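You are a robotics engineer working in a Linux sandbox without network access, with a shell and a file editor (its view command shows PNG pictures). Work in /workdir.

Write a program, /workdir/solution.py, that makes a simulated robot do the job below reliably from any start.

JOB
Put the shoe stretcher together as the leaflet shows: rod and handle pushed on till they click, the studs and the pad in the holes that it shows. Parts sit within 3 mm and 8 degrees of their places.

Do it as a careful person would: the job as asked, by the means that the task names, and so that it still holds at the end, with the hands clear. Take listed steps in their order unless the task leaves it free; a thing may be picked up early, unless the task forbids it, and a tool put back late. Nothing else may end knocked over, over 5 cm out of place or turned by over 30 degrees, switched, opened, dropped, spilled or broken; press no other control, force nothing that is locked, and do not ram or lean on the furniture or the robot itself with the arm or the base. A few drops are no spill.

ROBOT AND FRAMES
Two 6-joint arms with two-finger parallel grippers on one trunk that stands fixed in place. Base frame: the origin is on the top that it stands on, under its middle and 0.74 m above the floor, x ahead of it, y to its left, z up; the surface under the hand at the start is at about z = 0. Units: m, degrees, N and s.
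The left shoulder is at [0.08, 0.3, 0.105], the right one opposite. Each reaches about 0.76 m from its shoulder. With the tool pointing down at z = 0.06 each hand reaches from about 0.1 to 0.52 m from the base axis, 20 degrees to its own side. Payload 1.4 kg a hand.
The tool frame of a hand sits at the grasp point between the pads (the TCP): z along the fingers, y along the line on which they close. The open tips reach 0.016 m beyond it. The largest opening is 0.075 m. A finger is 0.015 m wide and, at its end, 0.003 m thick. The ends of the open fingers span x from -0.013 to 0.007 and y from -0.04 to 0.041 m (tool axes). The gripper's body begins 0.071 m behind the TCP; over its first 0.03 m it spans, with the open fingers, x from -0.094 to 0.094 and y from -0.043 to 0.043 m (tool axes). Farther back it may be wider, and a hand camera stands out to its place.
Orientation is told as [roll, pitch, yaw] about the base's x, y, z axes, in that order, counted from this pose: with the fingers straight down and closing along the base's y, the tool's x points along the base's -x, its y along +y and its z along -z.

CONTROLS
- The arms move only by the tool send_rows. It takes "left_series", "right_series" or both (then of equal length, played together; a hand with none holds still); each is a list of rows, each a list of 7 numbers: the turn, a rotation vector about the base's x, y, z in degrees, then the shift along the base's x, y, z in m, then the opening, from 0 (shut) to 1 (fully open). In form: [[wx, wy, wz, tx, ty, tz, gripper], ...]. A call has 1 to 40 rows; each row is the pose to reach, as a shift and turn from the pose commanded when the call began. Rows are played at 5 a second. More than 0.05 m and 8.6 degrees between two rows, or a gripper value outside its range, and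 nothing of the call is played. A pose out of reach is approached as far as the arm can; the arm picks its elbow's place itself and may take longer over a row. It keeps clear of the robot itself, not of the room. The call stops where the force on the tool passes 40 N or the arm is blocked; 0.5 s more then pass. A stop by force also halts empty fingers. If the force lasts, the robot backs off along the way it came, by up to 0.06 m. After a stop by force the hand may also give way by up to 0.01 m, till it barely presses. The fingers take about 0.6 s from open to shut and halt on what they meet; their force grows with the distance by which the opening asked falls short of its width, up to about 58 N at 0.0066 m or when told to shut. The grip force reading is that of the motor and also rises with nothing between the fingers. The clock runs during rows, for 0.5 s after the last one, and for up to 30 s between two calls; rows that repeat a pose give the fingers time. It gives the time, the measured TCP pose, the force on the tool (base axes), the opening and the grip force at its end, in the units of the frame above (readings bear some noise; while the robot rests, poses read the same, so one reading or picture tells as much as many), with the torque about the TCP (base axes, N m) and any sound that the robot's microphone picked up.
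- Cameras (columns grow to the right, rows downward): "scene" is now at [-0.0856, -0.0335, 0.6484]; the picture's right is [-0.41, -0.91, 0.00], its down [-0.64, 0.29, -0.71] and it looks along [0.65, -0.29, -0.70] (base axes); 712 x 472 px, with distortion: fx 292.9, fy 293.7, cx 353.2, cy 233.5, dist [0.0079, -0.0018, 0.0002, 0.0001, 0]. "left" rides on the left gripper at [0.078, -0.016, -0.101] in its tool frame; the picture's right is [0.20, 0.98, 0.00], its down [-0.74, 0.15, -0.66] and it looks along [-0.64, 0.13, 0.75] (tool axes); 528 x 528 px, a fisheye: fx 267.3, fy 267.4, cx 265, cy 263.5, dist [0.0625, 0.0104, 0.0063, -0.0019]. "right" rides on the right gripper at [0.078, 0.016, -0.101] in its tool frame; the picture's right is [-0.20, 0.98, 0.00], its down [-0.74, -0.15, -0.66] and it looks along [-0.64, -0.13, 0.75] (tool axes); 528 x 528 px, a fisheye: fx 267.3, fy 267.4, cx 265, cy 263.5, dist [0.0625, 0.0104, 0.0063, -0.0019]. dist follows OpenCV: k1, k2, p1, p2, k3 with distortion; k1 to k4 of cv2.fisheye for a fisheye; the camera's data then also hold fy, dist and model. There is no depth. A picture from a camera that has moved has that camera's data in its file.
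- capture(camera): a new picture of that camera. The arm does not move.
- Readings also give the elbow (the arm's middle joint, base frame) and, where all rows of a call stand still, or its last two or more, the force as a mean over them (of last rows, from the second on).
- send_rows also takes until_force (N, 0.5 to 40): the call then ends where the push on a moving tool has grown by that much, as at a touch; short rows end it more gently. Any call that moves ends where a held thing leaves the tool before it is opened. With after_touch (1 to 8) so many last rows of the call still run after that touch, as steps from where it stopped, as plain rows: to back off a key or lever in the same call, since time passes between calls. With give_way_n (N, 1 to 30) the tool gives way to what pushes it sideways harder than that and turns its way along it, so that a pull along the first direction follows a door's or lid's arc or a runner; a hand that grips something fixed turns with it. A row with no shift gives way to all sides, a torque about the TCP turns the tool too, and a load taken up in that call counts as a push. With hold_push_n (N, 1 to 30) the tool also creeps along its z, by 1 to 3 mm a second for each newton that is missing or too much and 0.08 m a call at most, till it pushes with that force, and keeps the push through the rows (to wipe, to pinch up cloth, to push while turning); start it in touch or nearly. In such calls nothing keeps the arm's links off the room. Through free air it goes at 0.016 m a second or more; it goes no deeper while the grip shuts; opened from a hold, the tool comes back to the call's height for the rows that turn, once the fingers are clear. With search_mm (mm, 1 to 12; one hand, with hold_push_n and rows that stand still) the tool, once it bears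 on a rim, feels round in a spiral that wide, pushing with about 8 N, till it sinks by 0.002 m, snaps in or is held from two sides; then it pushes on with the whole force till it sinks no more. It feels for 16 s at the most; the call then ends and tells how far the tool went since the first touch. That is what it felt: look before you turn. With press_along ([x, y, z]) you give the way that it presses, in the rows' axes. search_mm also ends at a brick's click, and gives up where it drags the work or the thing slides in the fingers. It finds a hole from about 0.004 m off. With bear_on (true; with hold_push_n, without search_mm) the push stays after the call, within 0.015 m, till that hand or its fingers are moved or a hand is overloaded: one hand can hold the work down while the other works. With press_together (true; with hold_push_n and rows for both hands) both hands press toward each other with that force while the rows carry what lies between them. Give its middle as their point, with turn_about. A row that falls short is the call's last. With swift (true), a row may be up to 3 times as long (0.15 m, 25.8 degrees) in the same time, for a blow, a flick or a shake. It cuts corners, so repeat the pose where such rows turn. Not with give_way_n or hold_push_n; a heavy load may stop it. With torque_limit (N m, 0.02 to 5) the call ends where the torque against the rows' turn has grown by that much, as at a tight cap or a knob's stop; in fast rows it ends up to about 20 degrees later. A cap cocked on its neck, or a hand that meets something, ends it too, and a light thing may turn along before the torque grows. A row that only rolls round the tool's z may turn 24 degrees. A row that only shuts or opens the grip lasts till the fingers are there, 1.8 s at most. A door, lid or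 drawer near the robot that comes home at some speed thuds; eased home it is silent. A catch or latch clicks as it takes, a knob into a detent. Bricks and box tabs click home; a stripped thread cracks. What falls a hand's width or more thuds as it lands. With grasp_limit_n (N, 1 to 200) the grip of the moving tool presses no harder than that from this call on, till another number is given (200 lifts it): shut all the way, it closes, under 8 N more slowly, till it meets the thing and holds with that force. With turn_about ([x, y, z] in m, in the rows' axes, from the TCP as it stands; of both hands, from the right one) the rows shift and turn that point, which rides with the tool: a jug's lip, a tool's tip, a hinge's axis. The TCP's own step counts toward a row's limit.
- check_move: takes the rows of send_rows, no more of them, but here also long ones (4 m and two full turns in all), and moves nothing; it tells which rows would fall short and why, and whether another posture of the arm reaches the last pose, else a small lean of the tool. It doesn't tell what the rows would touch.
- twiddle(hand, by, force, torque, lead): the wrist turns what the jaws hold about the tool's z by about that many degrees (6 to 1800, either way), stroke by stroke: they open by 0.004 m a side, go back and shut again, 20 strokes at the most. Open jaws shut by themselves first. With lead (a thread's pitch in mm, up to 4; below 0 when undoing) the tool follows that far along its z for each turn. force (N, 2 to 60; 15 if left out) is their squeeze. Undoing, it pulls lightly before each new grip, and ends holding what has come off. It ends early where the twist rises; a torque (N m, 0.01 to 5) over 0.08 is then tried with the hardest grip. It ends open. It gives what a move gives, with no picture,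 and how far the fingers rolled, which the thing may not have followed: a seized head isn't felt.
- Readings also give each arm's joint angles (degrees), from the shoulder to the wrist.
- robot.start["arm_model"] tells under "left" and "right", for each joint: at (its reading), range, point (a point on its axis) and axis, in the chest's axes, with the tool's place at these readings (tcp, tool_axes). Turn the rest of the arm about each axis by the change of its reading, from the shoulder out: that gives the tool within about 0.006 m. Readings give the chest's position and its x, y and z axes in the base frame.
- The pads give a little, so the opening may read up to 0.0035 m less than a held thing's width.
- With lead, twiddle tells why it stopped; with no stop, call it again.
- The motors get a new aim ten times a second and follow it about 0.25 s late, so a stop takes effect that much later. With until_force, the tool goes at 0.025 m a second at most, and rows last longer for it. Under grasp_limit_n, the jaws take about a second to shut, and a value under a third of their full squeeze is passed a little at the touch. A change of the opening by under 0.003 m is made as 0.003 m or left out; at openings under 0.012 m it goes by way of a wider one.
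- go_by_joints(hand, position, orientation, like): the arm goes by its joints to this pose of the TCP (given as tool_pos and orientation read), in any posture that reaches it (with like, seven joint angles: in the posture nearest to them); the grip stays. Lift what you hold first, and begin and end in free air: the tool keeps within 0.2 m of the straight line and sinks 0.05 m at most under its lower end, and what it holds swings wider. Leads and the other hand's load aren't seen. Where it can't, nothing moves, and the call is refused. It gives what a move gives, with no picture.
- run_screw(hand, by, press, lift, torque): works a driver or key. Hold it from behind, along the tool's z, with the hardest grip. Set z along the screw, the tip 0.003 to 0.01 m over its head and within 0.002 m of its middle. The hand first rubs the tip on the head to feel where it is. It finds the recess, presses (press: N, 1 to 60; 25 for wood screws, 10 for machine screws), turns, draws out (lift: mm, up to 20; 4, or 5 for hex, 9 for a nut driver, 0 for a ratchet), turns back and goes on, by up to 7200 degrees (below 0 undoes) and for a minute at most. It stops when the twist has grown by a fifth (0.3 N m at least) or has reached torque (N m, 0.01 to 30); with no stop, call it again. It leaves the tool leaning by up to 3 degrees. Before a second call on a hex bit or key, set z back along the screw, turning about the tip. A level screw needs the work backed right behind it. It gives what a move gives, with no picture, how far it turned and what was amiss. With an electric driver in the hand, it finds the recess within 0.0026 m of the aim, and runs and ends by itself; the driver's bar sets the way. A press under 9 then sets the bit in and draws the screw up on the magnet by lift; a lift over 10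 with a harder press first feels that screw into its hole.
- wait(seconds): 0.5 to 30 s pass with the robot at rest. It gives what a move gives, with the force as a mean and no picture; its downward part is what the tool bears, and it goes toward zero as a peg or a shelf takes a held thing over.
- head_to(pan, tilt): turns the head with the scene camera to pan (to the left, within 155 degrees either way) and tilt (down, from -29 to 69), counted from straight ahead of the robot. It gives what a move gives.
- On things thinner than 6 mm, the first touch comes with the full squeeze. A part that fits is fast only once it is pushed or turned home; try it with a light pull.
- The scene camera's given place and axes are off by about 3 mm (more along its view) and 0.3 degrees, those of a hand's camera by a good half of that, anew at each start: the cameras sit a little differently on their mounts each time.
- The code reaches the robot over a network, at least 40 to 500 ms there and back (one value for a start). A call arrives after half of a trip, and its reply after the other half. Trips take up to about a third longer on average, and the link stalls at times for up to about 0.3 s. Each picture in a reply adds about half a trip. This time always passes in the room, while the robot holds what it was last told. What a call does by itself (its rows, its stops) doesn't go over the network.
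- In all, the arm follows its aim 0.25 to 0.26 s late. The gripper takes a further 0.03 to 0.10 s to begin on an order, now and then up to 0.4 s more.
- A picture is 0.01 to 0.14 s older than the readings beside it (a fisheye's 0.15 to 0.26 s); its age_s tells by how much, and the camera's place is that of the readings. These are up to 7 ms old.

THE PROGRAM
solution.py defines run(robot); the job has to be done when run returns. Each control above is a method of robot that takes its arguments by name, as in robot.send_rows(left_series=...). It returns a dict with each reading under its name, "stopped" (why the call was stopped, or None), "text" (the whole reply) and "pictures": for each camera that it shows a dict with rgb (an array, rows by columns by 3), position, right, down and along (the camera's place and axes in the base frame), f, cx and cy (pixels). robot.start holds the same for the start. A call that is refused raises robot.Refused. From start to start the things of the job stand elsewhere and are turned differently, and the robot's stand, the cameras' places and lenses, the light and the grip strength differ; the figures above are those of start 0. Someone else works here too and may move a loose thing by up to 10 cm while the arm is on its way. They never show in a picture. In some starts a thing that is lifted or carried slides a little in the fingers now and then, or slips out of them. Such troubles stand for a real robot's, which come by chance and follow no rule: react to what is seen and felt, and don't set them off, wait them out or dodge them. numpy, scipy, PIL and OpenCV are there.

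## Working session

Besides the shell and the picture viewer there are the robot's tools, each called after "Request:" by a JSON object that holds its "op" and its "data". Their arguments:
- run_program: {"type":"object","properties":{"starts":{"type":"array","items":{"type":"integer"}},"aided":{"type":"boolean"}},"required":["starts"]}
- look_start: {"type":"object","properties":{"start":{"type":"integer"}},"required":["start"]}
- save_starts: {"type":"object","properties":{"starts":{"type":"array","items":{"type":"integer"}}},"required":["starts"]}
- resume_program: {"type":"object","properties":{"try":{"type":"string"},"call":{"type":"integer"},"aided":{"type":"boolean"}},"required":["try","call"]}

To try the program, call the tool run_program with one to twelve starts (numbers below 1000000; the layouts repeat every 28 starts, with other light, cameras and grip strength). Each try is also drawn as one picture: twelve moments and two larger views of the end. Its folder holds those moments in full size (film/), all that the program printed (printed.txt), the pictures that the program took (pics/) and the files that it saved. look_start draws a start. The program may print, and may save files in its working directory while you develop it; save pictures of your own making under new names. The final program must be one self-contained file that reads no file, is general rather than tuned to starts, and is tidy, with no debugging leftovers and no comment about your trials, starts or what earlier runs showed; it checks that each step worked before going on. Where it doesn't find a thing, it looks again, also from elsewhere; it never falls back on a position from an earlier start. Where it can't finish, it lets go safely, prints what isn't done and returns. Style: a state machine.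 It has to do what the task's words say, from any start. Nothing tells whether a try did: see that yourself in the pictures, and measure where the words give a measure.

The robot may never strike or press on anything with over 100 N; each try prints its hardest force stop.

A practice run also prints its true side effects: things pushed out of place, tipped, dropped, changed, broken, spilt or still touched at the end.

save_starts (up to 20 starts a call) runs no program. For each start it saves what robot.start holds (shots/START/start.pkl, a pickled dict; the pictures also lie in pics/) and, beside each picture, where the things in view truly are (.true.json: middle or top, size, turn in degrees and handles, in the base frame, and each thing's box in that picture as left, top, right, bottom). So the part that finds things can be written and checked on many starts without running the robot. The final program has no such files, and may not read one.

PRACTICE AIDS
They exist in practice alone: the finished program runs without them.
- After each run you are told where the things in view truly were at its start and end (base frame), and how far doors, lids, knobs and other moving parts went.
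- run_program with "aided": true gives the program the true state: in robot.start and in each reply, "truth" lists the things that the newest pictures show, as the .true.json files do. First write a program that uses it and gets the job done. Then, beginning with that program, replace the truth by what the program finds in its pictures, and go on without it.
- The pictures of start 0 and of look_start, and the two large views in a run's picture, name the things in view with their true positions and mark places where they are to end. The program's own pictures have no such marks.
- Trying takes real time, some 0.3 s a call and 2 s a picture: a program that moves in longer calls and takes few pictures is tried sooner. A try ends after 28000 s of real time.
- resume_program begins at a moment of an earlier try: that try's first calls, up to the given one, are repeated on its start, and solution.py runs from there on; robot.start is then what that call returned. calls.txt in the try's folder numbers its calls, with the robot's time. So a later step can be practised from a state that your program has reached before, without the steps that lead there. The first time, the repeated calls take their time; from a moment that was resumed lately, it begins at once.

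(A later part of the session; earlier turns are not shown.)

```bash
cd /workdir && cat src/b_shapes.py src/b2_parts.py && cat dev/G.json dev/F.json
```

```text
# ---------------------------------------------------------------- shapes

class Solid:
    """A convex piece of a thing, given by its corners in millimetres.

    colour: what its outline is matched to (None: it only hides and blocks). roughness: how far the
    model may be off. margin: by how much it is widened where it hides other things. upright: it is
    the bright band on a mirroring rod, which stays on top however the rod is rolled.
    """

    def __init__(self, corners, colour=None, roughness=0.1, margin=0.5, opaque=True, samples=70, blur=0.3,
                 upright=False):
        hull = ConvexHull(np.asarray(corners, float) * MM)
        self.corners = hull.points[hull.vertices]
        self.colour, self.opaque, self.samples, self.blur = colour, opaque, samples, blur
        self.roughness, self.margin, self.upright = roughness * MM, margin * MM, upright
        self.centre = (self.corners.min(0) + self.corners.max(0)) / 2
        self.radius = np.linalg.norm(self.corners - self.centre, axis=1).max()
        _, first, plane_of = np.unique(np.round(hull.equations, 6) + 0.0, axis=0, return_index=True, return_inverse=True)
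        self.planes, plane_of = hull.equations[first], plane_of.ravel()
        self.thickness = max(np.ptp(self.corners, axis=0).min(), np.sort(np.ptp(self.corners, axis=0))[1] / 2)
        edges = [(*np.delete(hull.simplices[i], k), plane_of[i], plane_of[j])
                 for i, row in enumerate(hull.neighbors) for k, j in enumerate(row) if plane_of[i] < plane_of[j]]
        edges = np.array(edges)
        self.edge_ends, self.edge_planes = hull.points[edges[:, :2]], edges[:, 2:]
        gap = np.clip(self.radius / 8, 2.5 * MM, 20 * MM)
        along = np.vstack([np.linspace(a, b, 2 + int(np.linalg.norm(b - a) / gap)) for a, b in self.edge_ends])
        along = along[np.argsort(-np.linalg.norm(along - self.centre, axis=1))]
        self.probes = along[np.unique(np.round(along / gap), axis=0, return_index=True)[1]]

    def clearance(self, points):
        """A lower bound on the points' distances from the solid (below 0: inside)."""
        return (points @ self.planes[:, :3].T + self.planes[:, 3]).max(-1)

    def span(self, eye, rays, margin):
        """The distances at which rays enter and leave the solid."""
        height = self.planes[:, :3] @ eye + self.planes[:, 3] - margin
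        closing = rays @ self.planes[:, :3].T
        distance = -height / np.where(np.abs(closing) < 1e-12, 1e-12, closing)
        entering = closing <= -1e-12
        return np.where(entering, distance, -np.inf).max(1), np.where(entering, np.inf, distance).min(1)

    def outline(self, eye, spacing):
        """Points on the outline as seen from `eye`, `spacing` radians apart, and their outward normals."""
        facing = self.planes[:, :3] @ eye + self.planes[:, 3] > 0
        ends = self.edge_ends[facing[self.edge_planes[:, 0]] != facing[self.edge_planes[:, 1]]] - eye
        if len(ends) == 0:
            return np.zeros((0, 3)), np.zeros((0, 3))
        normals = np.cross(ends[:, 0], ends[:, 1])
        angles = np.arctan2(np.linalg.norm(normals, axis=1), np.einsum("ij,ij->i", ends[:, 0], ends[:, 1]))
        normals = unit(normals) * -np.sign(normals @ (self.centre - eye))[:, None]
        passed = np.cumsum(angles)
        marks = np.arange(spacing / 2, passed[-1], spacing)
        edge = np.searchsorted(passed, marks)
        left = passed[edge] - marks
        weights = np.column_stack([np.sin(left), np.sin(angles[edge] - left)]) / np.linalg.norm(ends[edge], axis=2)
        weights /= weights.sum(1, keepdims=True)
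        return eye + np.einsum("ij,ijk->ik", weights, ends[edge]), normals[edge]


def box(xs, ys, zs):
    return np.array(list(itertools.product(xs, ys, zs)), float)


def lathe(profile, sides=32):
    """Corners of a body turned about x, from (x, radius) pairs."""
    angles = np.arange(sides) * 2 * math.pi / sides
    return np.array([[x, radius * math.cos(a), radius * math.sin(a)] for x, radius in profile for a in angles])


def disc(centre, normal, radius, colour, **options):
    corners = lathe([(0, radius), (0.02, radius)], 20)
    return Solid(carry(frame(normal, np.cross(normal, EY), centre), corners), colour, opaque=False, **options)


# Each part's frame has its origin on the side that goes on first and x along the way it comes off.
# The board's frame lies on the mat, x along the board toward the stretcher's handle, y toward the leaflet.

MAT_HEIGHT = 0.009
G = dict(
    toe_x=[-152, -149, -142, -130, -112, -90, -66, -35, -1],
    toe_w=[2.6, 11.4, 19.8, 28, 35, 38.8, 39, 32, 25.8],
    toe_h=[8.4, 15.4, 20.8, 25, 27.5, 30, 34.5, 41, 44], toe_n=[3.4, 3.9],
    hx=[-116, -91, -66, -39], hy=[17.], hz=[2.5, 5.5, 9.7, 15.5], hr=[2.5], bush=[8.9, 4.], axis=[24.],
    heel_x=[0.5, 20, 34, 44, 51, 54], heel_w=[26, 26, 26, 23, 17, 8], heel_z=[46, 46, 39, 3, 1.5], heel_ring=[9, 4, 0, 54.5],
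    rod=[143, 4, 20, 26, 8], band=[2.4, 3.2, 0.5], spacer=[40, 12], handle=[33.5, 9, 26.5, 6, 27], hbore=[4.2], sbore=[4.5],
    stud=[8, 7, 7, 10, 3.1, 11.4], pad=[14, 7.5, 11, 10.3, 5, 11.8], rack=[7.5, 285, 60], mat=[292, 157],
)
import os, json
if os.path.exists("/workdir/dev/G.json"):
    G.update(json.load(open("/workdir/dev/G.json")))

POSTS = [(-260.5, -30, 9), (-212.5, -30, 9), (-164.5, -30, 9), (-235.5, 30, 9)]
CRADLES = [(-47, -9.3, 4, 12.5, 24), (42, -9.3, 4, 12.5, 24), (125, -9.2, 4, 16, 19), (146, -9.2, 4, 16, 19), (229, 15, 4, 13, 20), (244, 15, 4, 13, 17)]


def make_shapes(G):
    AXIS = G["axis"][0]
    a = np.linspace(0, math.pi, 17)
    toe = [[[x, w * np.sign(math.cos(t)) * abs(math.cos(t)) ** e, h * abs(math.sin(t)) ** e - AXIS] for t in a]
           for x, w, h in zip(G["toe_x"], G["toe_w"], G["toe_h"]) for e in [2 / np.interp(x, [-152, 0], G["toe_n"])]]
    holes = [(x, s * G["hy"][0], z) for x, z in zip(G["hx"][:3], G["hz"][:3]) for s in (1, -1)] + [(G["hx"][3], 0, G["hz"][3])]
    h0, h1, hs, top, foot = G["heel_z"]
    heel = [[x - inset * (x / 55) ** 2, s * (y - inset), z - AXIS] for x, y in zip(G["heel_x"], G["heel_w"]) for s in (1, -1)
            for z, inset in ((0, foot), (8, 0), (hs, 0), (h0 + (h1 - h0) * x / 55, top))]
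    L, rr, c0, c1, cr = G["rod"]
    hl, hr, bx, br, bl = G["handle"]
    bw, bt, bb = G["band"]
    band = [[x, bw * math.sin(t), (bt - bb) / 2 + (bt + bb) / 2 * math.cos(t)] for x in (0, L) for t in np.arange(16) * math.pi / 8]

    def button(g, colour):
        r0, h0, r1, h1, r2, h2 = g
        return [Solid(lathe([(0, r0), (h0, r0), (h1, r1), (h2, r2)]), colour), Solid(lathe([(-13, 2.3), (0, 2.3)], 12))]
    rz, ru, rv = G["rack"]
    mu, mv = G["mat"]
    return {
        "board": [Solid(box((-mu, mu), (-mv, mv), (-0.02, 0)), "mat", opaque=False, samples=200, blur=0.15),
                  Solid(box((-300, 300), (-165, 165), (-9, -0.1)), margin=0)],
        "rack": [Solid(box((-ru, ru), (-rv, rv), (rz - 0.02, rz)), "wood", opaque=False, samples=120),
                 Solid(box((0.2 - ru, ru - 0.2), (0.2 - rv, rv - 0.2), (0, rz - 0.2)), "wood", roughness=0, margin=0, samples=0)]
                + [Solid(carry(frame(EZ, EX, (x, y, 0)), lathe([(7, r), (23.3, r)], 12)), margin=0) for x, y, r in POSTS]
                + [Solid(box((x - dx, x + dx), (y + s * dy, y + s * (dy - 7)), (7, z)), margin=0.5) for x, y, dx, dy, z in CRADLES for s in (1, -1)],
        "leaflet": [Solid(np.vstack([box((-210, 210), (-96.5, -93), (0,)), box((-210, 210), (56, 59.5), (265,))]), "white", roughness=1.5, margin=3),
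                    Solid(np.vstack([box((-210, 210), (-93, 96.5), (0,)), box((-210, 210), (59.5,), (265,))]) * [0.99, 1, 0.99], "white", samples=0)],
        "toe": [Solid(np.vstack(toe[:6]), "beech", roughness=0.4, samples=70, blur=0.4), Solid(np.vstack(toe[5:]), "beech", roughness=0.4, samples=70, blur=0.4),
                Solid(lathe([(x, G["bush"][0]) for x in G["bush"][1:]]), "brass", opaque=False, roughness=0.2)]
               + [disc(np.array(h), (-0.15, h[1] * 0.005, 1), G["hr"][0], "hole", blur=1.0) for h in holes],
        "heel": [Solid(heel, "beech", roughness=0.3, samples=120)]
                + [Solid(lathe([(x, G["heel_ring"][0]) for x in G["heel_ring"][i:i + 2]]), "brass", opaque=False) for i in (1, 3)],
        "rod": [Solid(band, "steel", roughness=0.3, samples=120, blur=1.0, upright=True), Solid(lathe([(c0, cr), (c1, cr)]), "brass"),
                Solid(lathe([(0, rr), (L, rr)], 12))],
        "spacer": [Solid(lathe([(0, G["spacer"][1]), (G["spacer"][0], G["spacer"][1])]), "black")],
        "handle": [Solid(lathe([(0, hr), (hl, hr)]), "red"),
                   Solid(carry(frame(EY, EZ, (bx, 0, 0)), lathe([(-bl, br - 1), (1 - bl, br), (bl - 1, br), (bl, br - 1)], 20)), "red")],
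        "stud1": button(G["stud"], "white"), "stud2": button(G["stud"], "white"), "stud3": button(G["stud"], "white"),
        "pad": button(G["pad"], "blue"),
    }


SHAPES = make_shapes(G)

F = dict(f=[6, -2, 3, 16, 7, -24, 7, 0, 0])
if os.path.exists("/workdir/dev/F.json"):
    F.update(json.load(open("/workdir/dev/F.json")))


def make_fingers(F):
    x0, x1, t0, z0, x2, x3, t1, y0, y1 = F["f"]
    tip = np.vstack([box((x0, x1), (y0, t0), (z0,)), box((x2, x3), (y1, t1), (-14,))])
    root = np.vstack([box((x2 + 0.1, x3 - 0.1), (y1 - 0.1, t1 + 0.1), (-13,)), box((7, -62), (0, 26), (-50,)), box((7, -88), (0, 26), (-72,))])
    return {sign: [Solid(tip * [1, sign, 1], "finger", margin=1.0), Solid(root * [1, sign, 1], "finger", margin=2, samples=0)] for sign in (1, -1)}


FINGERS = make_fingers(F)
PALM = Solid(box((7, -90), (-46, 46), (-61, -95)), margin=2)
NECK = Solid(carry(frame(EZ, EX, (-44, 0, 0)), lathe([(-200, 31), (-90, 31)], 12)), margin=2)
CAMERA_BLOCK = Solid(box((-18, 18), (-18, 18), (-26, 3)), margin=5)
LIMBS = [Solid(lathe([(-40, radius), (length / MM + 40, radius)], 8), margin=10)
         for length, radius in ((0.105, 50), (UPPER_ARM, 50), (FOREARM, 45), (WRIST, 45))]
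HAND_CAMERA = {side: frame((0.203 * s, 0.979, 0), (-0.643, 0.133 * s, 0.754), (0.078, -0.016 * s, -0.101))
               for side, s in (("left", 1), ("right", -1))}


FIXTURES = [Solid(box((-1000, 1500), (-1500, 1500), (-50, 0))), Solid(lathe([(0, 60), (700, 60)], 12)[:, ::-1], margin=10)]


def part_solids(name, pose):
    return [(solid, righted(pose) if solid.upright else pose) for solid in SHAPES[name]]


def hand_solids(side, opening):
    """The gripper's solids with their poses in the tool's frame."""
    result = [(solid, shift(0, sign * opening / 2, 0)) for sign in (1, -1) for solid in FINGERS[sign]]
    return result + [(PALM, np.eye(4)), (NECK, np.eye(4)), (CAMERA_BLOCK, HAND_CAMERA[side])]


def arm_solids(chain):
    points = [chain.points[0] * [1, 1, 0], *chain.points[1:5]]
    return [(solid, frame(unit(b - a), chain.axes[1], a)) for solid, a, b in zip(LIMBS, points, points[1:])]


{"toe_x": [-151.99, -149.0, -142.0, -130.0, -112.0, -90.0, -66.0, -35.0, -2], "toe_w": [2.85, 12.18, 20.11, 28.07, 35.0, 38.61, 38.68, 32.22, 25.6], "toe_h": [10.44, 15.96, 20.96, 25.23, 28.35, 31.14, 34.5, 40.91, 44.15], "toe_n": [3.76, 3.97], "hx": [-117.05, -92.06, -67.07, -40.06], "hy": [16.97], "hz": [2.23, 5.64, 9.41, 14.98], "hr": [2.32], "bush": [8.5, -2, 0], "axis": [24.0], "heel_x": [0.5, 30.0, 38.0, 44.0, 49.0, 52.0, 54.19], "heel_w": [26.2, 26.2, 26, 23.3, 19.5, 15.3, 7.4], "heel_z": [45.99, 45.95, 40.1, 3.13, 1.78], "heel_ring": [9.0, 0, 0.5, 53.9, 54.3], "rod": [143.0, 4.0, 20.73, 26.49, 7.71], "band": [2.4, 2.8, -0.9], "spacer": [39.61, 11.65], "handle": [32.6, 8.86, 25.75, 5.71, 26.29], "hbore": [4.2], "sbore": [4.5], "stud": [7.96, 6.08, 6.94, 9.11, 2.93, 10.74], "pad": [13.72, 7.29, 10.83, 10.17, 5.0, 11.8], "rack": [7.31, 285.01, 59.98], "mat": [292.02, 156.76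]}{"f": [6.23, -5.69, 2.75, 15.35, 6.3, -31.69, 8.02, -0.02, 0.79]}
```

```bash
cd /workdir && cat src/c_vision.py
```

```text
# ---------------------------------------------------------------- pictures

MAT_COLOUR = np.array([85.0, 97.0, 90.0])


def ramp(values, zero, one):
    return np.clip((values - zero) / (one - zero), 0, 1)


def sample(image, pixels):
    flat = pixels.reshape(len(pixels), -1, 2).astype(np.float32)
    values = cv2.remap(image, flat[..., 0], flat[..., 1], cv2.INTER_LINEAR, borderMode=cv2.BORDER_REPLICATE)
    return values.reshape(pixels.shape[:-1] + image.shape[2:])


class Picture:
    """One picture with its lens; colours are judged relative to the green mat's."""

    def __init__(self, camera, data):
        self.camera = camera
        self.raw = np.asarray(data["rgb"], np.float32)
        self.size = np.array(self.raw.shape[1::-1])
        self.focal = np.array([data["f"], data["fy"]])
        self.centre = np.array([data["cx"], data["cy"]])
        self.fisheye = data["model"] == "fisheye"
        self.bend = np.array(data["dist"][:4] if self.fisheye else [*data["dist"][:2], 0, 0])
        self.given_pose = frame(data["right"], data["along"], data["position"])
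        self.balance(MAT_COLOUR)

    def balance(self, mat_colour, saturation=1.0):
        self.rgb = cv2.GaussianBlur(self.raw, (0, 0), 0.6) * (MAT_COLOUR / mat_colour).astype(np.float32)
        logs = np.log(self.rgb + 4) - np.log(MAT_COLOUR + 4).astype(np.float32)
        self.tones = (logs[..., 0] - logs[..., 1]) / saturation, (logs[..., 2] - logs[..., 1]) / saturation, logs[..., 1]
        self.masks = {}

    def _distort(self, t):
        k, s = self.bend, t * t
        return t * (1 + s * (k[0] + s * (k[1] + s * (k[2] + s * k[3]))))

    def pixels(self, points):
        """Where points in the camera's frame appear."""
        off = np.hypot(points[..., 0], points[..., 1])
        angle = np.minimum(np.arctan2(off, points[..., 2]), 1.4)
        radius = self._distort(angle if self.fisheye else np.tan(np.minimum(angle, 1.1)))
        return points[..., :2] * (radius / np.maximum(off, 1e-12))[..., None] * self.focal + self.centre

    def rays(self, pixels):
        plane = (pixels - self.centre) / self.focal
        radius = np.linalg.norm(plane, axis=-1, keepdims=True)
        grid = np.linspace(0, 1.9 if not self.fisheye else 1.4, 1500)
        t = np.interp(radius, self._distort(grid), grid)
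        angle = t if self.fisheye else np.arctan(t)
        return np.concatenate([unit(plane) * np.sin(angle), np.cos(angle)], axis=-1)

    def shows(self, pixels, border=4):
        inside = ((pixels > border) & (pixels < self.size - 1 - border)).all(-1)
        return inside & (np.linalg.norm(pixels - self.centre, axis=-1) < 305) if self.fisheye else inside

    def mask(self, colour):
        """How well each pixel has one of the named colours, from 0 to 1."""
        if colour not in self.masks:
            self.masks[colour] = self._judge(colour, *self.tones).astype(np.float32)
        return self.masks[colour]

    def _judge(self, colour, red, blue, light):
        if colour == "mat":
            return ramp(red - 0.3 * blue, 0.16, 0.05) * ramp(np.abs(blue), 0.22, 0.10) * ramp(light, -1.2, -0.8)
        if colour == "wood":
            return (ramp(red - 0.5 * blue, 0.16, 0.34) * ramp(red + blue, 0.55, 0.35) * ramp(blue, -0.70, -0.52)
                    * ramp(light, -1.1, -0.7))
        if colour == "beech":
            return self.mask("wood") * ramp(red, 0.32, 0.39)
        if colour == "brass":
            return ramp(blue + 0.6 * red, -0.17, -0.38) * ramp(blue, -0.35, -0.55)
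        if colour == "red":
            return ramp(red + blue, 0.35, 0.70) * ramp(red, 0.4, 0.65)
        if colour == "blue":
            return ramp(blue - red, 0.2, 0.5)
        if colour == "hole":
            around = cv2.morphologyEx(np.ascontiguousarray(self.rgb[..., 0]), cv2.MORPH_CLOSE, np.ones((27, 27)))
            return ramp(self.rgb[..., 0] / (around + 1), 0.75, 0.45)
        grey = ramp(blue, -0.16, -0.05) * ramp(blue, 0.40, 0.28) * ramp(red, 0.45, 0.3)
        if colour == "finger":
            return ramp(light, -0.15, -0.4) * ramp(blue, -0.35, -0.2) * ramp(np.abs(red - 0.15), 0.35, 0.2)
        if colour == "black":
            return grey * ramp(light, 0.05, -0.2) * np.maximum(ramp(red + blue, 0.03, 0.12), ramp(light, -0.45, -0.7))
        low = {"white": 0.15, "steel": -0.05}[colour]
        return grey * ramp(light, low, low + 0.25)

    def find_edges(self, pixels, normals, reach, colour):
        """Along each outward normal, the offset at which `colour` ends, and how sure that is."""
        steps = np.arange(-math.ceil(reach.max()) - 2.5, math.ceil(reach.max()) + 2.6, 0.5)
        line = pixels[:, None] + steps[:, None] * normals[:, None]
        along = (normals[:, ::-1] * [1, -1])[:, None]
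        rgb = sum(sample(self.rgb, line + k * along) for k in (-1, 0, 1)) / 3
        mask = sample(self.mask(colour), line)
        slope = (rgb[:, 7:-3] - rgb[:, 3:-7])
        slope = np.linalg.norm(slope - 0.45 * slope.mean(-1, keepdims=True), axis=-1)
        inner, outer = np.maximum(mask[:, :-10], mask[:, 2:-8]), np.minimum(mask[:, 10:], mask[:, 8:-2])
        sure = (inner - outer) * ramp(slope, 3, 12)
        steps = steps[5:-5]
        peak = (slope[:, 1:-1] >= slope[:, :-2]) & (slope[:, 1:-1] > slope[:, 2:])
        near = np.abs(steps[1:-1]) / reach[:, None]
        score = sure[:, 1:-1] * peak * (near <= 1) * (1 - 0.5 * near) * np.minimum(slope[:, 1:-1], 60) ** 0.3
        rows, best = np.arange(len(pixels)), score.argmax(1) + 1
        before, at, after = (slope[rows, best + k] for k in (-1, 0, 1))
        offset = steps[best] + 0.25 * (before - after) / np.minimum(before - 2 * at + after, -1e-6)
        return offset, np.where(score[rows, best - 1] > 0, sure[rows, best], 0)


# ---------------------------------------------------------------- the world as the robot believes it

class Body:
    """A rigid thing, placed relative to a parent: another body, a hand or the base (None)."""

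    def __init__(self, name, solids, states):
        self.name, self.solids, self.states = name, solids, states
        self.parent = None
        self.local = None


class Outline:
    """Points on the visible outline of one solid in one picture."""

    def __init__(self, body, solid, points, normals):
        self.body, self.solid, self.points, self.normals = body, solid, points, normals


class World:
    """A Kalman filter over the places of all things and over the errors of arms and cameras.

    An arm's errors are its joints' offsets, their sag under the arm's weight, a shift of its foot,
    a slack that fades as it moves, and its camera's seat. Pictures correct everything together, by
    matching the outlines of the things' models to colour edges.
    """

    ARM_SPREAD = np.concatenate([
        np.array([1.5, 1.5, 1.5, 3, 3, 3]) * DEG, np.array([0, 0.6, 0.6, 6, 6, 0]) * 1e-3, [5 * MM] * 3,
        [0.25 * DEG] * 3, [0.8 * MM] * 3, [0.2 * DEG] * 3, [1.3 * MM, 1.3 * MM, 2.5 * MM]])
    OFFSET, SAG, FOOT, SLACK, SEAT = slice(0, 6), slice(6, 12), slice(12, 15), slice(15, 21), slice(21, 27)
    USUAL_SAG = np.array([0, 1, 1, 10, 10, 0]) * 1e-3
    SCENE_SPREAD = np.array([0.3 * DEG] * 3 + [3 * MM, 3 * MM, 5 * MM])

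    def __init__(self, start):
        count = len(self.ARM_SPREAD)
        self.states = {"left": slice(0, count), "right": slice(count, 2 * count),
                       "scene": slice(2 * count, 2 * count + 6)}
        first = 2 * count + 6
        self.bodies = {name: Body(name, solids, slice(first + 6 * i, first + 6 * i + 6))
                       for i, (name, solids) in enumerate(SHAPES.items())}
        self.errors = np.zeros(first)
        for side in SIDES:
            self.errors[self.states[side]][self.SAG] = self.USUAL_SAG
        spread = np.concatenate([self.ARM_SPREAD, self.ARM_SPREAD, self.SCENE_SPREAD, np.zeros(6 * len(SHAPES))])
        self.cov = np.diag(spread ** 2)
        self.joints = {side: read_joints(start, side) for side in SIDES}
        self.opening = {side: start[side + "_opening"] for side in SIDES}
        self.mount = {side: inverse(read_tool(start, side)) @ Picture(side, start["pictures"][side]).given_pose
                      for side in SIDES}
        self.colours = {}

    # -- arms

    def take_readings(self, reply):
        for side in SIDES:
            q = read_joints(reply, side)
            travel = np.abs(q - self.joints[side]).max()
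            self.joints[side], self.opening[side] = q, reply[side + "_opening"]
            self.loosen_arm(side, math.exp(-travel / (25 * DEG) - 0.01))

    def loosen_arm(self, side, keep):
        slack = np.arange(self.states[side].start, self.states[side].stop)[self.SLACK]
        self.errors[slack] *= keep
        self.cov[slack] *= keep
        self.cov[:, slack] *= keep
        self.cov[slack, slack] += (1 - keep ** 2) * self.ARM_SPREAD[self.SLACK] ** 2

    def true_chain(self, side, q):
        errors = self.errors[self.states[side]]
        return Chain(side, q + errors[self.OFFSET] + errors[self.SAG] * Chain(side, q).weight_torques())

    def hand_at(self, side, q):
        """Where the hand truly is when the joints read q."""
        errors = self.errors[self.states[side]]
        tool = shift(errors[self.FOOT]) @ self.true_chain(side, q).tool
        return tool @ nudged(np.eye(4), errors[self.SLACK])

    def joints_for(self, side, tool):
        """The joint readings that truly bring the hand to a pose, or None."""
        errors = self.errors[self.states[side]]
        bare = shift(-errors[self.FOOT]) @ tool @ inverse(nudged(np.eye(4), errors[self.SLACK]))
        q = solve_joints(side, bare)
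        if q is None:
            return None
        q = q - errors[self.OFFSET]
        return q - errors[self.SAG] * Chain(side, q).weight_torques()

    # -- poses and how they depend on the state

    def pose(self, name):
        if name is None:
            return np.eye(4)
        if name in SIDES:
            return self.hand_at(name, self.joints[name])
        return self.pose(self.bodies[name].parent) @ self.bodies[name].local

    def relative(self, name, to):
        return inverse(self.pose(to)) @ self.pose(name)

    def twists(self, name):
        result = np.zeros((6, len(self.cov)))
        if name in SIDES:
            own, tool = result[:, self.states[name]], self.pose(name)
            own[:, self.OFFSET] = self.true_chain(name, self.joints[name]).twists()
            own[:, self.SAG] = own[:, self.OFFSET] * Chain(name, self.joints[name]).weight_torques()
            own[3:, self.FOOT] = np.eye(3)
            own[:, self.SLACK] = twist_matrix(tool[:3, :3], tool[:3, 3])
        elif name is not None:
            body = self.bodies[name]
            result = self.twists(body.parent)
            result[:, body.states] = twist_matrix(self.pose(body.parent)[:3, :3], self.pose(name)[:3, 3])
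        return result

    def camera_pose(self, picture):
        if picture.camera == "scene":
            return picture.given_pose @ nudged(np.eye(4), self.errors[self.states["scene"]])
        return self.pose(picture.camera) @ self.hand_camera(picture.camera)

    def hand_camera(self, side):
        return self.mount[side] @ nudged(np.eye(4), self.errors[self.states[side]][self.SEAT])

    def camera_twists(self, picture):
        pose = self.camera_pose(picture)
        own = twist_matrix(pose[:3, :3], pose[:3, 3])
        if picture.camera == "scene":
            result = self.twists(None)
            result[:, self.states["scene"]] = own
        else:
            result = self.twists(picture.camera)
            result[:, self.states[picture.camera]][:, self.SEAT] = own
        return result

    def snapshot(self):
        return self.errors.copy(), self.cov.copy(), {n: (b.parent, b.local) for n, b in self.bodies.items()}

    def restore(self, snapshot):
        self.errors, self.cov = snapshot[0].copy(), snapshot[1].copy()
        for name, (parent, local) in snapshot[2].items():
            self.bodies[name].parent, self.bodies[name].local = parent, local

    def _step(self, step):
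        self.errors = self.errors + step[:len(self.errors)]
        for body in self.known():
            body.local = nudged(body.local, step[body.states])

    def root(self, name):
        """The hand that carries a thing, or None."""
        while name in self.bodies:
            name = self.bodies[name].parent
        return name

    def known(self):
        return [body for body in self.bodies.values() if self.is_known(body.name)]

    def is_known(self, name):
        body = self.bodies.get(name)
        return body is None or (body.local is not None and self.is_known(body.parent))

    # -- changing beliefs about bodies

    def place(self, name, parent, local, spread):
        """Forgets a body's past. `spread`: turns and shifts in the parent's axes."""
        body = self.bodies[name]
        body.parent, body.local = parent, local
        self.cov[body.states] = 0
        self.cov[:, body.states] = 0
        self.loosen(name, spread)

    def loosen(self, name, spread):
        states = self.bodies[name].states
        self.cov[states, states] += np.diag(np.square(spread))

    def attach(self, name, parent):
        """Gives a body a new parent; it stays where it is."""
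        body, pose = self.bodies[name], self.pose(name)
        change = np.eye(len(self.cov))
        change[body.states] = np.linalg.solve(twist_matrix(self.pose(parent)[:3, :3], pose[:3, 3]),
                                              self.twists(name) - self.twists(parent))
        self.cov = change @ self.cov @ change.T
        body.parent, body.local = parent, inverse(self.pose(parent)) @ pose

    def constrain(self, name, misfit):
        """Tells the filter that misfit(pose in the parent) is 0, give or take 1."""
        body = self.bodies[name]
        value = np.asarray(misfit(body.local))
        slopes = np.zeros((len(value), len(self.cov)))
        slopes[:, body.states] = np.transpose([(misfit(nudged(body.local, 1e-6 * e)) - value) / 1e-6 for e in np.eye(6)])
        gain = self.cov @ slopes.T @ np.linalg.inv(slopes @ self.cov @ slopes.T + np.eye(len(value)))
        self.cov = self.cov - gain @ slopes @ self.cov
        self._step(-gain @ value)

    # -- seeing

    def placed_solids(self, camera=None):
        """(owner, solid, pose) of all that is known; of the robot, all that this camera can see."""
        result = []
        for body in self.known():
            result += [(body.name, *entry) for entry in part_solids(body.name, self.pose(body.name))]
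        for side in SIDES:
            hand = self.pose(side)
            result += [(side, solid, hand @ pose) for solid, pose in hand_solids(side, self.opening[side])
                       if side != camera or solid is not CAMERA_BLOCK]
            if side != camera:
                result += [(side + " arm", solid, pose)
                           for solid, pose in arm_solids(self.true_chain(side, self.joints[side]))]
        return result

    @staticmethod
    def hidden(points, eye, solids, owner=None, own_solid=None):
        """Which points have something in front of them, or a like-coloured part of their body behind."""
        result = np.zeros(len(points), bool)
        distance = np.linalg.norm(points - eye, axis=1)
        rays = (points - eye) / distance[:, None]
        for name, solid, pose in solids:
            if solid is own_solid or not solid.opaque or (name == owner and solid.colour is None):
                continue
            margin = solid.margin if name != owner else -3 * solid.roughness * (not own_solid.opaque)
            to_centre = carry(pose, solid.centre) - eye
            near = ~result & (to_centre @ to_centre - (rays @ to_centre) ** 2 < (solid.radius + margin) ** 2)
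            if near.any():
                enter, leave = solid.span(carry(inverse(pose), eye), rays[near] @ pose[:3, :3], margin)
                blends = name == owner and solid.colour == own_solid.colour
                result[near] = (enter < leave) & (leave > 0) & (blends | (enter < distance[near] - 0.4 * MM))
        return result

    def outlines(self, picture, names):
        camera = self.camera_pose(picture)
        solids = self.placed_solids(picture.camera)
        result = []
        for name, solid, pose in solids:
            if name not in names or solid.colour is None or not solid.samples:
                continue
            points, normals = solid.outline(carry(inverse(pose), camera[:3, 3]), 2.5 / picture.focal[0])
            points, normals = carry(pose, points), normals @ pose[:3, :3].T
            keep = picture.shows(picture.pixels(carry(inverse(camera), points)))
            keep[keep] = ~self.hidden(points[keep], camera[:3, 3], solids, name, solid)
            keep = np.flatnonzero(keep)
            if len(keep) > 2:
                keep = keep[::1 + len(keep) // solid.samples]
                result.append(Outline(name, solid, points[keep], normals[keep]))
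        return result

    def colours_on(self, picture, name, xs, ys, z):
        """The colours at the visible ones of a grid of points on a thing."""
        camera = self.camera_pose(picture)
        points = carry(self.pose(name), box(np.arange(*xs, 0.012), np.arange(*ys, 0.012), (z,)))
        pixels = picture.pixels(carry(inverse(camera), points))
        keep = picture.shows(pixels) & ~self.hidden(points, camera[:3, 3], self.placed_solids(picture.camera))
        return sample(cv2.blur(picture.raw, (3, 3)), pixels[keep]) if keep.any() else np.zeros((0, 3))

    def balance(self, picture):
        """Sets the picture's colours by the mat and the rack, wherever enough of them shows."""
        mat, saturation = self.colours.get(picture.camera, (None, 1.0))
        colours = self.colours_on(picture, "board", (-0.27, 0.28), (-0.005, 0.14), 0.001)
        if len(colours) > (5 if mat is None else 40):
            redness = (colours[:, 0] + 1) / (colours[:, 1] + 1)
            mat = np.median(colours[redness < np.percentile(redness, 30) + 0.06], axis=0)
            colours = self.colours_on(picture, "rack", (-0.27, 0.28), (-0.045, 0.05), 0.009) if self.is_known("rack") else []
            if len(colours) > 40:
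                logs = np.log(colours * MAT_COLOUR / mat + 4) - np.log(MAT_COLOUR + 4)
                saturation = float(np.clip(np.median(logs[:, 0] - logs[:, 1]) / 0.30, 0.75, 1.3))
            self.colours[picture.camera] = mat, saturation
        picture.balance(MAT_COLOUR if mat is None else mat, saturation)

    def measure(self, picture, outline, slopes, reach):
        """For each outline point: how far outside it the edge lies (pixels), and how sure that is."""
        local = carry(inverse(self.camera_pose(picture)), outline.points)
        outward = outline.normals @ self.camera_pose(picture)[:3, :3]
        pixels = picture.pixels(local)
        normals = unit(picture.pixels(local + 1e-5 * outward) - pixels)
        spread = np.sqrt(np.maximum(np.einsum("ij,ij->i", slopes @ self.cov, slopes), 0))
        offset, sure = picture.find_edges(pixels, normals, np.minimum(3 * spread + 2.5, reach), outline.solid.colour)
        seen = picture.rays(pixels + offset[:, None] * normals)
        return picture.focal[0] * np.einsum("ij,ij->i", seen, outward), sure * (sure > 0.25)

    def fit(self, picture, names, reaches=(24, 14, 8, 4, 2.5, 2.5)):
        """Corrects the state by the outlines of the named things; gives (share matched, points) of each."""
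        prior, total = self.snapshot(), np.zeros(len(self.cov))
        for reach in reaches:
            eye, camera_twists = self.camera_pose(picture)[:3, 3], self.camera_twists(picture)
            twists = {name: self.twists(name) - camera_twists for name in names}
            information, pull = np.zeros_like(self.cov), np.zeros(len(self.cov))
            matched = {name: np.zeros(2) for name in names}
            for outline in self.outlines(picture, names):
                scale = picture.focal[0] / np.linalg.norm(outline.points - eye, axis=1, keepdims=True)
                slopes = scale * np.hstack([np.cross(outline.points, outline.normals), outline.normals])
                slopes = slopes @ twists[outline.body]
                offset, sure = self.measure(picture, outline, slopes, reach)
                noise = np.hypot(0.6, outline.solid.roughness * scale[:, 0])
                weight = sure / (noise ** 2 + (reach / 10) ** 2) / (1 + (offset / np.maximum(reach / 3, noise)) ** 2)
                target, common = offset + slopes @ total, weight @ slopes
                share = 1 / (weight.sum() + 1 / outline.solid.blur ** 2)  # an outline may seem evenly too wide
                information += slopes.T @ (weight[:, None] * slopes) - share * np.outer(common, common)
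                pull += (weight * target) @ slopes - share * common * (weight @ target)
                matched[outline.body] += [np.sum((sure > 0) & (np.abs(offset) < 0.6 + noise)), len(sure)]
            cov = np.linalg.solve(np.eye(len(total)) + prior[1] @ information, prior[1])
            total = cov @ pull
            self.restore(prior)
            self._step(total)
        self.cov = (cov + cov.T) / 2
        return {name: (good / max(count, 1), int(count)) for name, (good, count) in matched.items()}
```

```bash
cd /workdir && cat src/c2_search.py src/d_motion.py dev/load.py
```

```text
# ---------------------------------------------------------------- searching a picture

def grid(centre, radius, step):
    """Level places within a radius of a centre."""
    line = np.arange(-math.floor(radius / step), math.floor(radius / step) + 1) * step
    offsets = box(line, line, (0,))
    return centre + offsets[np.linalg.norm(offsets, axis=1) <= radius]


def open_view(world, picture, name):
    """1 where the picture may show a thing, 0 where the robot or another known thing is."""
    result = np.ones(picture.raw.shape[:2], np.uint8)
    to_camera = inverse(world.camera_pose(picture))
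    for owner, solid, pose in world.placed_solids(picture.camera):
        if owner not in (name, "board", "rack") and solid.opaque:
            points = carry(to_camera @ pose, solid.outline(inverse(to_camera @ pose)[:3, 3], 0.01)[0])
            points = points[points[:, 2] > 0.2 * np.linalg.norm(points, axis=1)]
            if len(points) > 2:
                cv2.fillConvexPoly(result, cv2.convexHull(np.round(picture.pixels(points)).astype(np.int32)), 0)
    return result * picture.shows(np.stack(np.meshgrid(*map(np.arange, picture.size)), -1), border=0)


def rank_poses(world, picture, name, attitudes, places, blur):
    """Tries a thing in each attitude at each place; gives (score, pose) of each attitude's best place.

    The score is the length of outline, in pixels, that has the thing's colour inside and not outside.
    `blur` (m) is how far from the outline the colours are looked at.
    """
    camera, free = world.camera_pose(picture), open_view(world, picture, name)
    to_camera, middle = inverse(camera), places.mean(0)
    masks = {colour: (picture.mask(colour) - 0.5) * free for colour in {s.colour for s in SHAPES[name]} - {None, "hole"}}
    result = []
    for attitude in attitudes:
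        pose, scores = shift(middle) @ attitude, np.zeros(len(places))
        own = [(name, *entry) for entry in part_solids(name, pose)]
        for _, solid, at in own:
            if solid.colour in masks and solid.samples:
                spacing = max(solid.radius / 6, 1.5 * MM) / np.linalg.norm(middle - camera[:3, 3])
                points, normals = solid.outline(carry(inverse(at), camera[:3, 3]), spacing)
                points, normals = carry(at, points), normals @ at[:3, :3].T
                shown = ~world.hidden(points, camera[:3, 3], own, name, solid)
                for side in (-1, 1) if shown.any() else ():
                    probes = (points + side * min(blur, solid.thickness / 2) * normals)[shown] + (places - middle)[:, None]
                    pixels = picture.pixels(carry(to_camera, probes))
                    scores -= side * spacing * picture.focal[0] * sample(masks[solid.colour], pixels).sum(1)
        result.append((scores.max(), shift(places[scores.argmax()]) @ attitude))
    return sorted(result, key=lambda entry: -entry[0])


def find_board(world, picture):
    """The board's rough pose, from a view of the top from above: the greenest area is the mat."""
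    step = 0.006
    xs, ys = np.arange(-0.2, 1.0, step), np.arange(-0.9, 0.9, step)
    places = box(xs, ys, (MAT_HEIGHT,)).reshape(len(xs), len(ys), 3)
    pixels = picture.pixels(carry(inverse(world.camera_pose(picture)), places))
    free = sample(open_view(world, picture, "board").astype(np.float32), pixels) > 0.9
    colours = sample(cv2.medianBlur(picture.raw, 5), pixels)
    green = np.log((colours[..., 1] + 4) / (colours[..., 0] + 4))
    greenest = free & (green >= np.percentile(green[free], 97.5))
    picture.balance(np.median(colours[greenest], axis=0))
    mat = ((sample(picture.mask("mat"), pixels) - 0.5) * free).astype(np.float32)
    offsets = box(*[np.arange(-60, 61) * step] * 2, (0,)).reshape(121, 121, 3)
    best = (0, None)
    for yaw in np.arange(0, 360, 3) * DEG:
        u, v, _ = np.moveaxis(offsets @ turn(yaw * EZ)[:3, :3], -1, 0)
        template = 2.0 * ((abs(u) < 0.29) & (v > -0.03) & (v < 0.157)) - ((abs(u) < 0.32) & (abs(v) < 0.18))
        template -= 2.0 * (np.hypot((u + 0.144) / 0.076, (v - 0.04) / 0.039) < 1)
        scores = cv2.filter2D(mat, -1, template.astype(np.float32), borderType=cv2.BORDER_CONSTANT) * step ** 2
        if scores.max() > best[0]:
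            best = (scores.max(), shift(places.reshape(-1, 3)[scores.argmax()]) @ turn(yaw * EZ))
    return best[1] if best[0] > 0.04 else None


# ---------------------------------------------------------------- moving

OTHER = {"left": "right", "right": "left"}
JOINT_MARGIN = 2 * DEG
ROW_LENGTH, ROW_TURN = 0.035, 6.5 * DEG
TRAVEL_GAP = 0.025
# A joint sticks anywhere near its aim. Shaking the aim, ever less, leaves the joint in the middle.
SHAKE = np.array([0.6, 1.5, -1.3, 1.2, 1.2, 1.2]) * DEG
FADING = [1, -0.9, 0.8, -0.7, 0.6, -0.52, 0.44, -0.36, 0.28, -0.2, 0.1, 0, 0]


class Trouble(Exception):
    """A step did not go as planned."""


class Obstacles:
    """All that an arm and its load must not touch."""

    def __init__(self, world, side, ignore=(), extra=()):
        self.world, self.side = world, side
        self.load = [(solid, world.relative(body.name, side)) for body in world.known()
                     if world.root(body.name) == side and body.name not in ignore
                     for solid in body.solids if solid.opaque]
        solids = [(solid, np.eye(4)) for solid in FIXTURES] + list(extra)
        solids += [(solid, pose) for name, solid, pose in world.placed_solids()
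                   if solid.opaque and name not in (*ignore, side + " arm") and world.root(name) != side]
        self.planes = [solid.planes @ inverse(pose) - [0, 0, 0, solid.margin] for solid, pose in solids]
        self.probes = [carry(pose, solid.probes) for solid, pose in solids]
        self.margins = [solid.margin for solid, _ in solids]
        self.all_planes = np.vstack(self.planes)
        self.firsts = np.cumsum([0] + [len(planes) for planes in self.planes[:-1]])

    def solids_gap(self, solids, enough):
        """The least distance of the placed solids from the obstacles, or `enough`."""
        centres = np.array([[*carry(pose, solid.centre), 1] for solid, pose in solids])
        least = np.maximum.reduceat(centres @ self.all_planes.T, self.firsts, axis=1)
        least -= np.array([[solid.radius + solid.margin] for solid, _ in solids])
        result = enough
        for i, j in zip(*np.nonzero(least < enough)):
            solid, pose = solids[i]
            planes = self.planes[j] @ pose
            gap = (solid.probes @ planes[:, :3].T + planes[:, 3]).max(1).min() - solid.margin
            if gap < result + solid.radius:
                inner = solid.clearance(carry(inverse(pose), self.probes[j])).min()
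                result = min(result, gap, inner - solid.margin - self.margins[j])
        return result

    def gap(self, q, opening, enough=TRAVEL_GAP):
        """The least distance of the arm, its hand and its load from anything, or `enough`."""
        if joint_room(q) < JOINT_MARGIN:
            return -1.0
        hand = self.world.hand_at(self.side, q)
        limbs = arm_solids(self.world.true_chain(self.side, q))
        solids = [(solid, hand @ pose) for solid, pose in hand_solids(self.side, opening) + self.load]
        points = np.vstack([carry(pose, solid.corners) for solid, pose in solids])
        own = min(solid.clearance(carry(inverse(pose), points)).min() for solid, pose in limbs[:2])
        return min(own + 0.01, self.solids_gap(solids + limbs[2:], enough))


def dense(side, corners, length=ROW_LENGTH, angle=ROW_TURN):
    """Joint angles along straight lines from corner to corner, in short steps; without the first corner."""
    path = []
    for start, end in zip(corners, corners[1:]):
        tools = [Chain(side, q).tool for q in np.linspace(start, end, 7)]
        steps = max(max(np.linalg.norm(b[:3, 3] - a[:3, 3]) / length, np.linalg.norm(turn_between(a, b)) / angle)
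                    for a, b in zip(tools, tools[1:]))
        path += list(np.linspace(start, end, 2 + int(6 * steps))[1:])
    return path


def find_route(obstacles, start, goal, opening, dice):
    """Corners of a way that leaves all things more room the farther it is from its ends, or None."""
    side = obstacles.side
    ends = [(Chain(side, q).tool[:3, 3], obstacles.gap(q, opening) - 1.5 * MM) for q in (start, goal)]

    def is_free(corners):
        path = dense(side, corners, 0.015, 5 * DEG)[:-1]
        for i in sorted(range(len(path)), key=lambda i: i % 5):
            place = Chain(side, path[i]).tool[:3, 3]
            need = min(TRAVEL_GAP, *(gap + 0.2 * np.linalg.norm(place - end) for end, gap in ends))
            if obstacles.gap(path[i], opening, need) < need:
                return False
        return True

    def raised(q, angle):
        return q - angle * np.eye(6)[1]

    if is_free([start, goal]):
        return [start, goal]
    for first, last in ((6, 6), (12, 12), (0, 15), (15, 0), (22, 22)):
        corners = [start, raised(start, first * DEG), raised(goal, last * DEG), goal]
        if is_free(corners):
            return corners
    reached = [[start]], [[goal]]
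    for attempt in range(600):
        near, far = reached[attempt % 2], reached[1 - attempt % 2]
        way = near[dice.integers(len(near))]
        corner = way[-1] + dice.normal(0, 18 * DEG, 6) * dice.uniform(0.2, 1.3) + dice.uniform(0, 0.4) * (far[0][0] - way[-1])
        if joint_room(corner) > 3 * JOINT_MARGIN and obstacles.gap(corner, opening) >= TRAVEL_GAP and is_free([way[-1], corner]):
            near.append(way + [corner])
            for rest in sorted(far, key=lambda other: len(other) + np.abs(other[-1] - corner).sum())[:2]:
                if is_free([corner, rest[-1]]):
                    corners = near[-1] + rest[::-1]
                    return corners[::-1] if attempt % 2 else corners
    return None


class Rig:
    """The robot's controls, in terms of the world model."""

    def __init__(self, robot):
        self.robot, self.world = robot, World(robot.start)
        self.reply = robot.start
        self.aim = dict(self.world.joints)
        self.asked_opening = {side: MAX_OPENING for side in SIDES}
        self.shakes = {side: 0 for side in SIDES}
        self.dice = np.random.default_rng(0)
        self.heard = []

    def call(self, control, **arguments):
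        try:
            self.reply = getattr(self.robot, control)(**arguments)
        except self.robot.Refused as refusal:
            raise Trouble(f"{control} was refused: {refusal}") from None
        self.world.take_readings(self.reply)

    def play(self, paths, **options):
        """Plays paths of joint angles; they follow on the arms' present aims."""
        count = max(len(path) for path in paths.values())
        size = 40 if max(np.abs(np.array(path) - path[0]).max() for path in paths.values()) < 50 * DEG else 22
        for first in range(0, count, size):
            series = {}
            for side, path in paths.items():
                start = Chain(side, self.aim[side]).tool
                aims = [path[min(i, len(path) - 1)] for i in range(first, min(first + size, count))]
                tools = [Chain(side, q).tool for q in aims]
                grip = float(np.clip(self.asked_opening[side] / MAX_OPENING, 0, 1))
                series[side + "_series"] = [[*map(float, turn_between(start, tool) / DEG),
                                             *map(float, tool[:3, 3] - start[:3, 3]), grip] for tool in tools]
                self.aim[side] = aims[-1]
            self.call("send_rows", **series, **options)
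            if self.reply["stopped"]:
                self.aim.update({side: self.world.joints[side] for side in paths})
                raise Trouble(f"a move was stopped: {self.reply['stopped']}")

    def set_opening(self, side, opening):
        self.asked_opening[side] = opening
        self.play({side: [self.aim[side]] * 5})

    def joints_for(self, side, tool):
        q = self.world.joints_for(side, tool)
        if joint_room(q) < JOINT_MARGIN / 2:
            raise Trouble(f"the {side} hand can't reach its goal")
        return q

    def travel(self, side, goal, ignore=()):
        """Goes round all things to the joint angles `goal`."""
        opening = max(self.world.opening[side], self.asked_opening[side])
        corners = find_route(Obstacles(self.world, side, ignore), self.world.joints[side], goal, opening, self.dice)
        if corners is None:
            raise Trouble(f"no free way for the {side} hand")
        self.shakes[side] = 0
        self.play({side: dense(side, [self.aim[side]] + corners[1:])})

    def line(self, side, tool, step=0.012):
        """The path along which the hand goes straight from its aim to a pose."""
        start = self.world.hand_at(side, self.aim[side])
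        way = np.concatenate([turn_between(start, tool), tool[:3, 3] - start[:3, 3]])
        count = 1 + int(max(np.linalg.norm(way[:3]) / (4 * DEG), np.linalg.norm(way[3:]) / step))
        return [self.joints_for(side, nudged(start, way * (i + 1) / count)) for i in range(count)]

    def move(self, side, tool, step=0.012):
        self.play({side: self.line(side, tool, step)})

    def settle(self, side, tool, strength=1.0):
        """Goes straight to a pose, shakes the joints into place and learns how far they rest off their aims."""
        path = self.line(side, tool)
        self.shakes[side] = 1 if len(path) > 2 else self.shakes[side] + 1
        self.play({side: path + [path[-1] + k * strength * SHAKE for k in FADING]})
        self.aim[side] = self.aim[side] + (self.world.joints[side] - self.aim[side]) * max(1 / self.shakes[side], 0.5)

    def capture(self, camera):
        picture = Picture(camera, self.robot.capture(camera=camera)["pictures"][camera])
        self.world.balance(picture)
        return picture


def pushing(side, q, force, point):
    """The aim at which an arm that stands at q exerts `force` at `point`."""
    return q + Chain(side, q).torques(force, point) / STIFFNESS
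import sys,glob,pickle,json,time,os
sys.path.insert(0,'/workdir/dev')
for _f in sorted(glob.glob('/workdir/src/[a-f]*.py'),key=lambda f:f.replace('b_','b1_').replace('c_','c1_')): exec(compile(open(_f).read(),_f,'exec'))
from common import pk,bgr,mont,lab,crop,get
from common import load as load_start
np.set_printoptions(suppress=True,linewidth=200,precision=2)
def overlay(w,pic,names=None,k=2,show=('rack',)):
    im=cv2.resize(np.ascontiguousarray(pic.raw[...,::-1].astype(np.uint8)),None,fx=k,fy=k,interpolation=cv2.INTER_CUBIC)
    cam=w.camera_pose(pic)
    for o in w.outlines(pic,names or [b.name for b in w.known()]+['left','right']):
        off,sure=w.measure(pic,o,np.zeros((len(o.points),len(w.cov))),2.5)
        for p,a,s in zip(pic.pixels(carry(inverse(cam),o.points)),off,sure):
            cv2.circle(im,tuple(int(round(v*k+(k-1)/2)) for v in p),1 if k>1 else 0,(0,255,0) if s>0 and abs(a)<1 else (0,255,255) if s>0 else (0,0,255),-1)
    for n,so,P in w.placed_solids(pic.camera):
        if so.colour is None and n in show:
            for p in pic.pixels(carry(inverse(cam)@P,so.outline(carry(inverse(P),cam[:3,3]),.008)[0])):cv2.circle(im,tuple(int(round(v*k+(k-1)/2)) for v in p),0,(255,0,255),-1)
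    return im[::-1,::-1] if pic.fisheye else im
UP=frame(EZ,-EX,(0,0,0))
def seed(w,truth):
    b=get(truth,'board');w.place('board',None,shift(*b['centre'][:2],.009)@turn(EZ*b['yaw']*DEG),[0,0,.5*DEG,3*MM,3*MM,0])
    flat=[.1*DEG,.1*DEG,1*DEG,1*MM,1*MM,.1*MM]
    w.place('rack','board',shift(0,-.09,0),flat);w.place('toe','board',shift(-.069,.0405,.024),flat)
    h=get(truth,'heel');w.place('heel',None,shift(*h['centre'][:2],.033)@turn(EZ*h['yaw']*DEG)@shift(-.0275,0,0),[0]*6);w.attach('heel','board');w.place('heel','board',w.bodies['heel'].local,np.array(flat)*[1,1,2,2,2,1])
    s=[.5*DEG]*3+[1*MM,1*MM,.5*MM]
    w.place('rod','rack',shift(-.0865,-.009,.024),s);w.place('spacer','rack',shift(.115,-.009,.026),s);w.place('handle','rack',shift(.222,.015,.025),s)
    for i,u in enumerate((-.26,-.212,-.164)):w.place('stud%d'%(i+1),'rack',shift(u,-.03,.0235)@UP,s)
    w.place('pad','rack',shift(-.235,.03,.0235)@UP,s)
```

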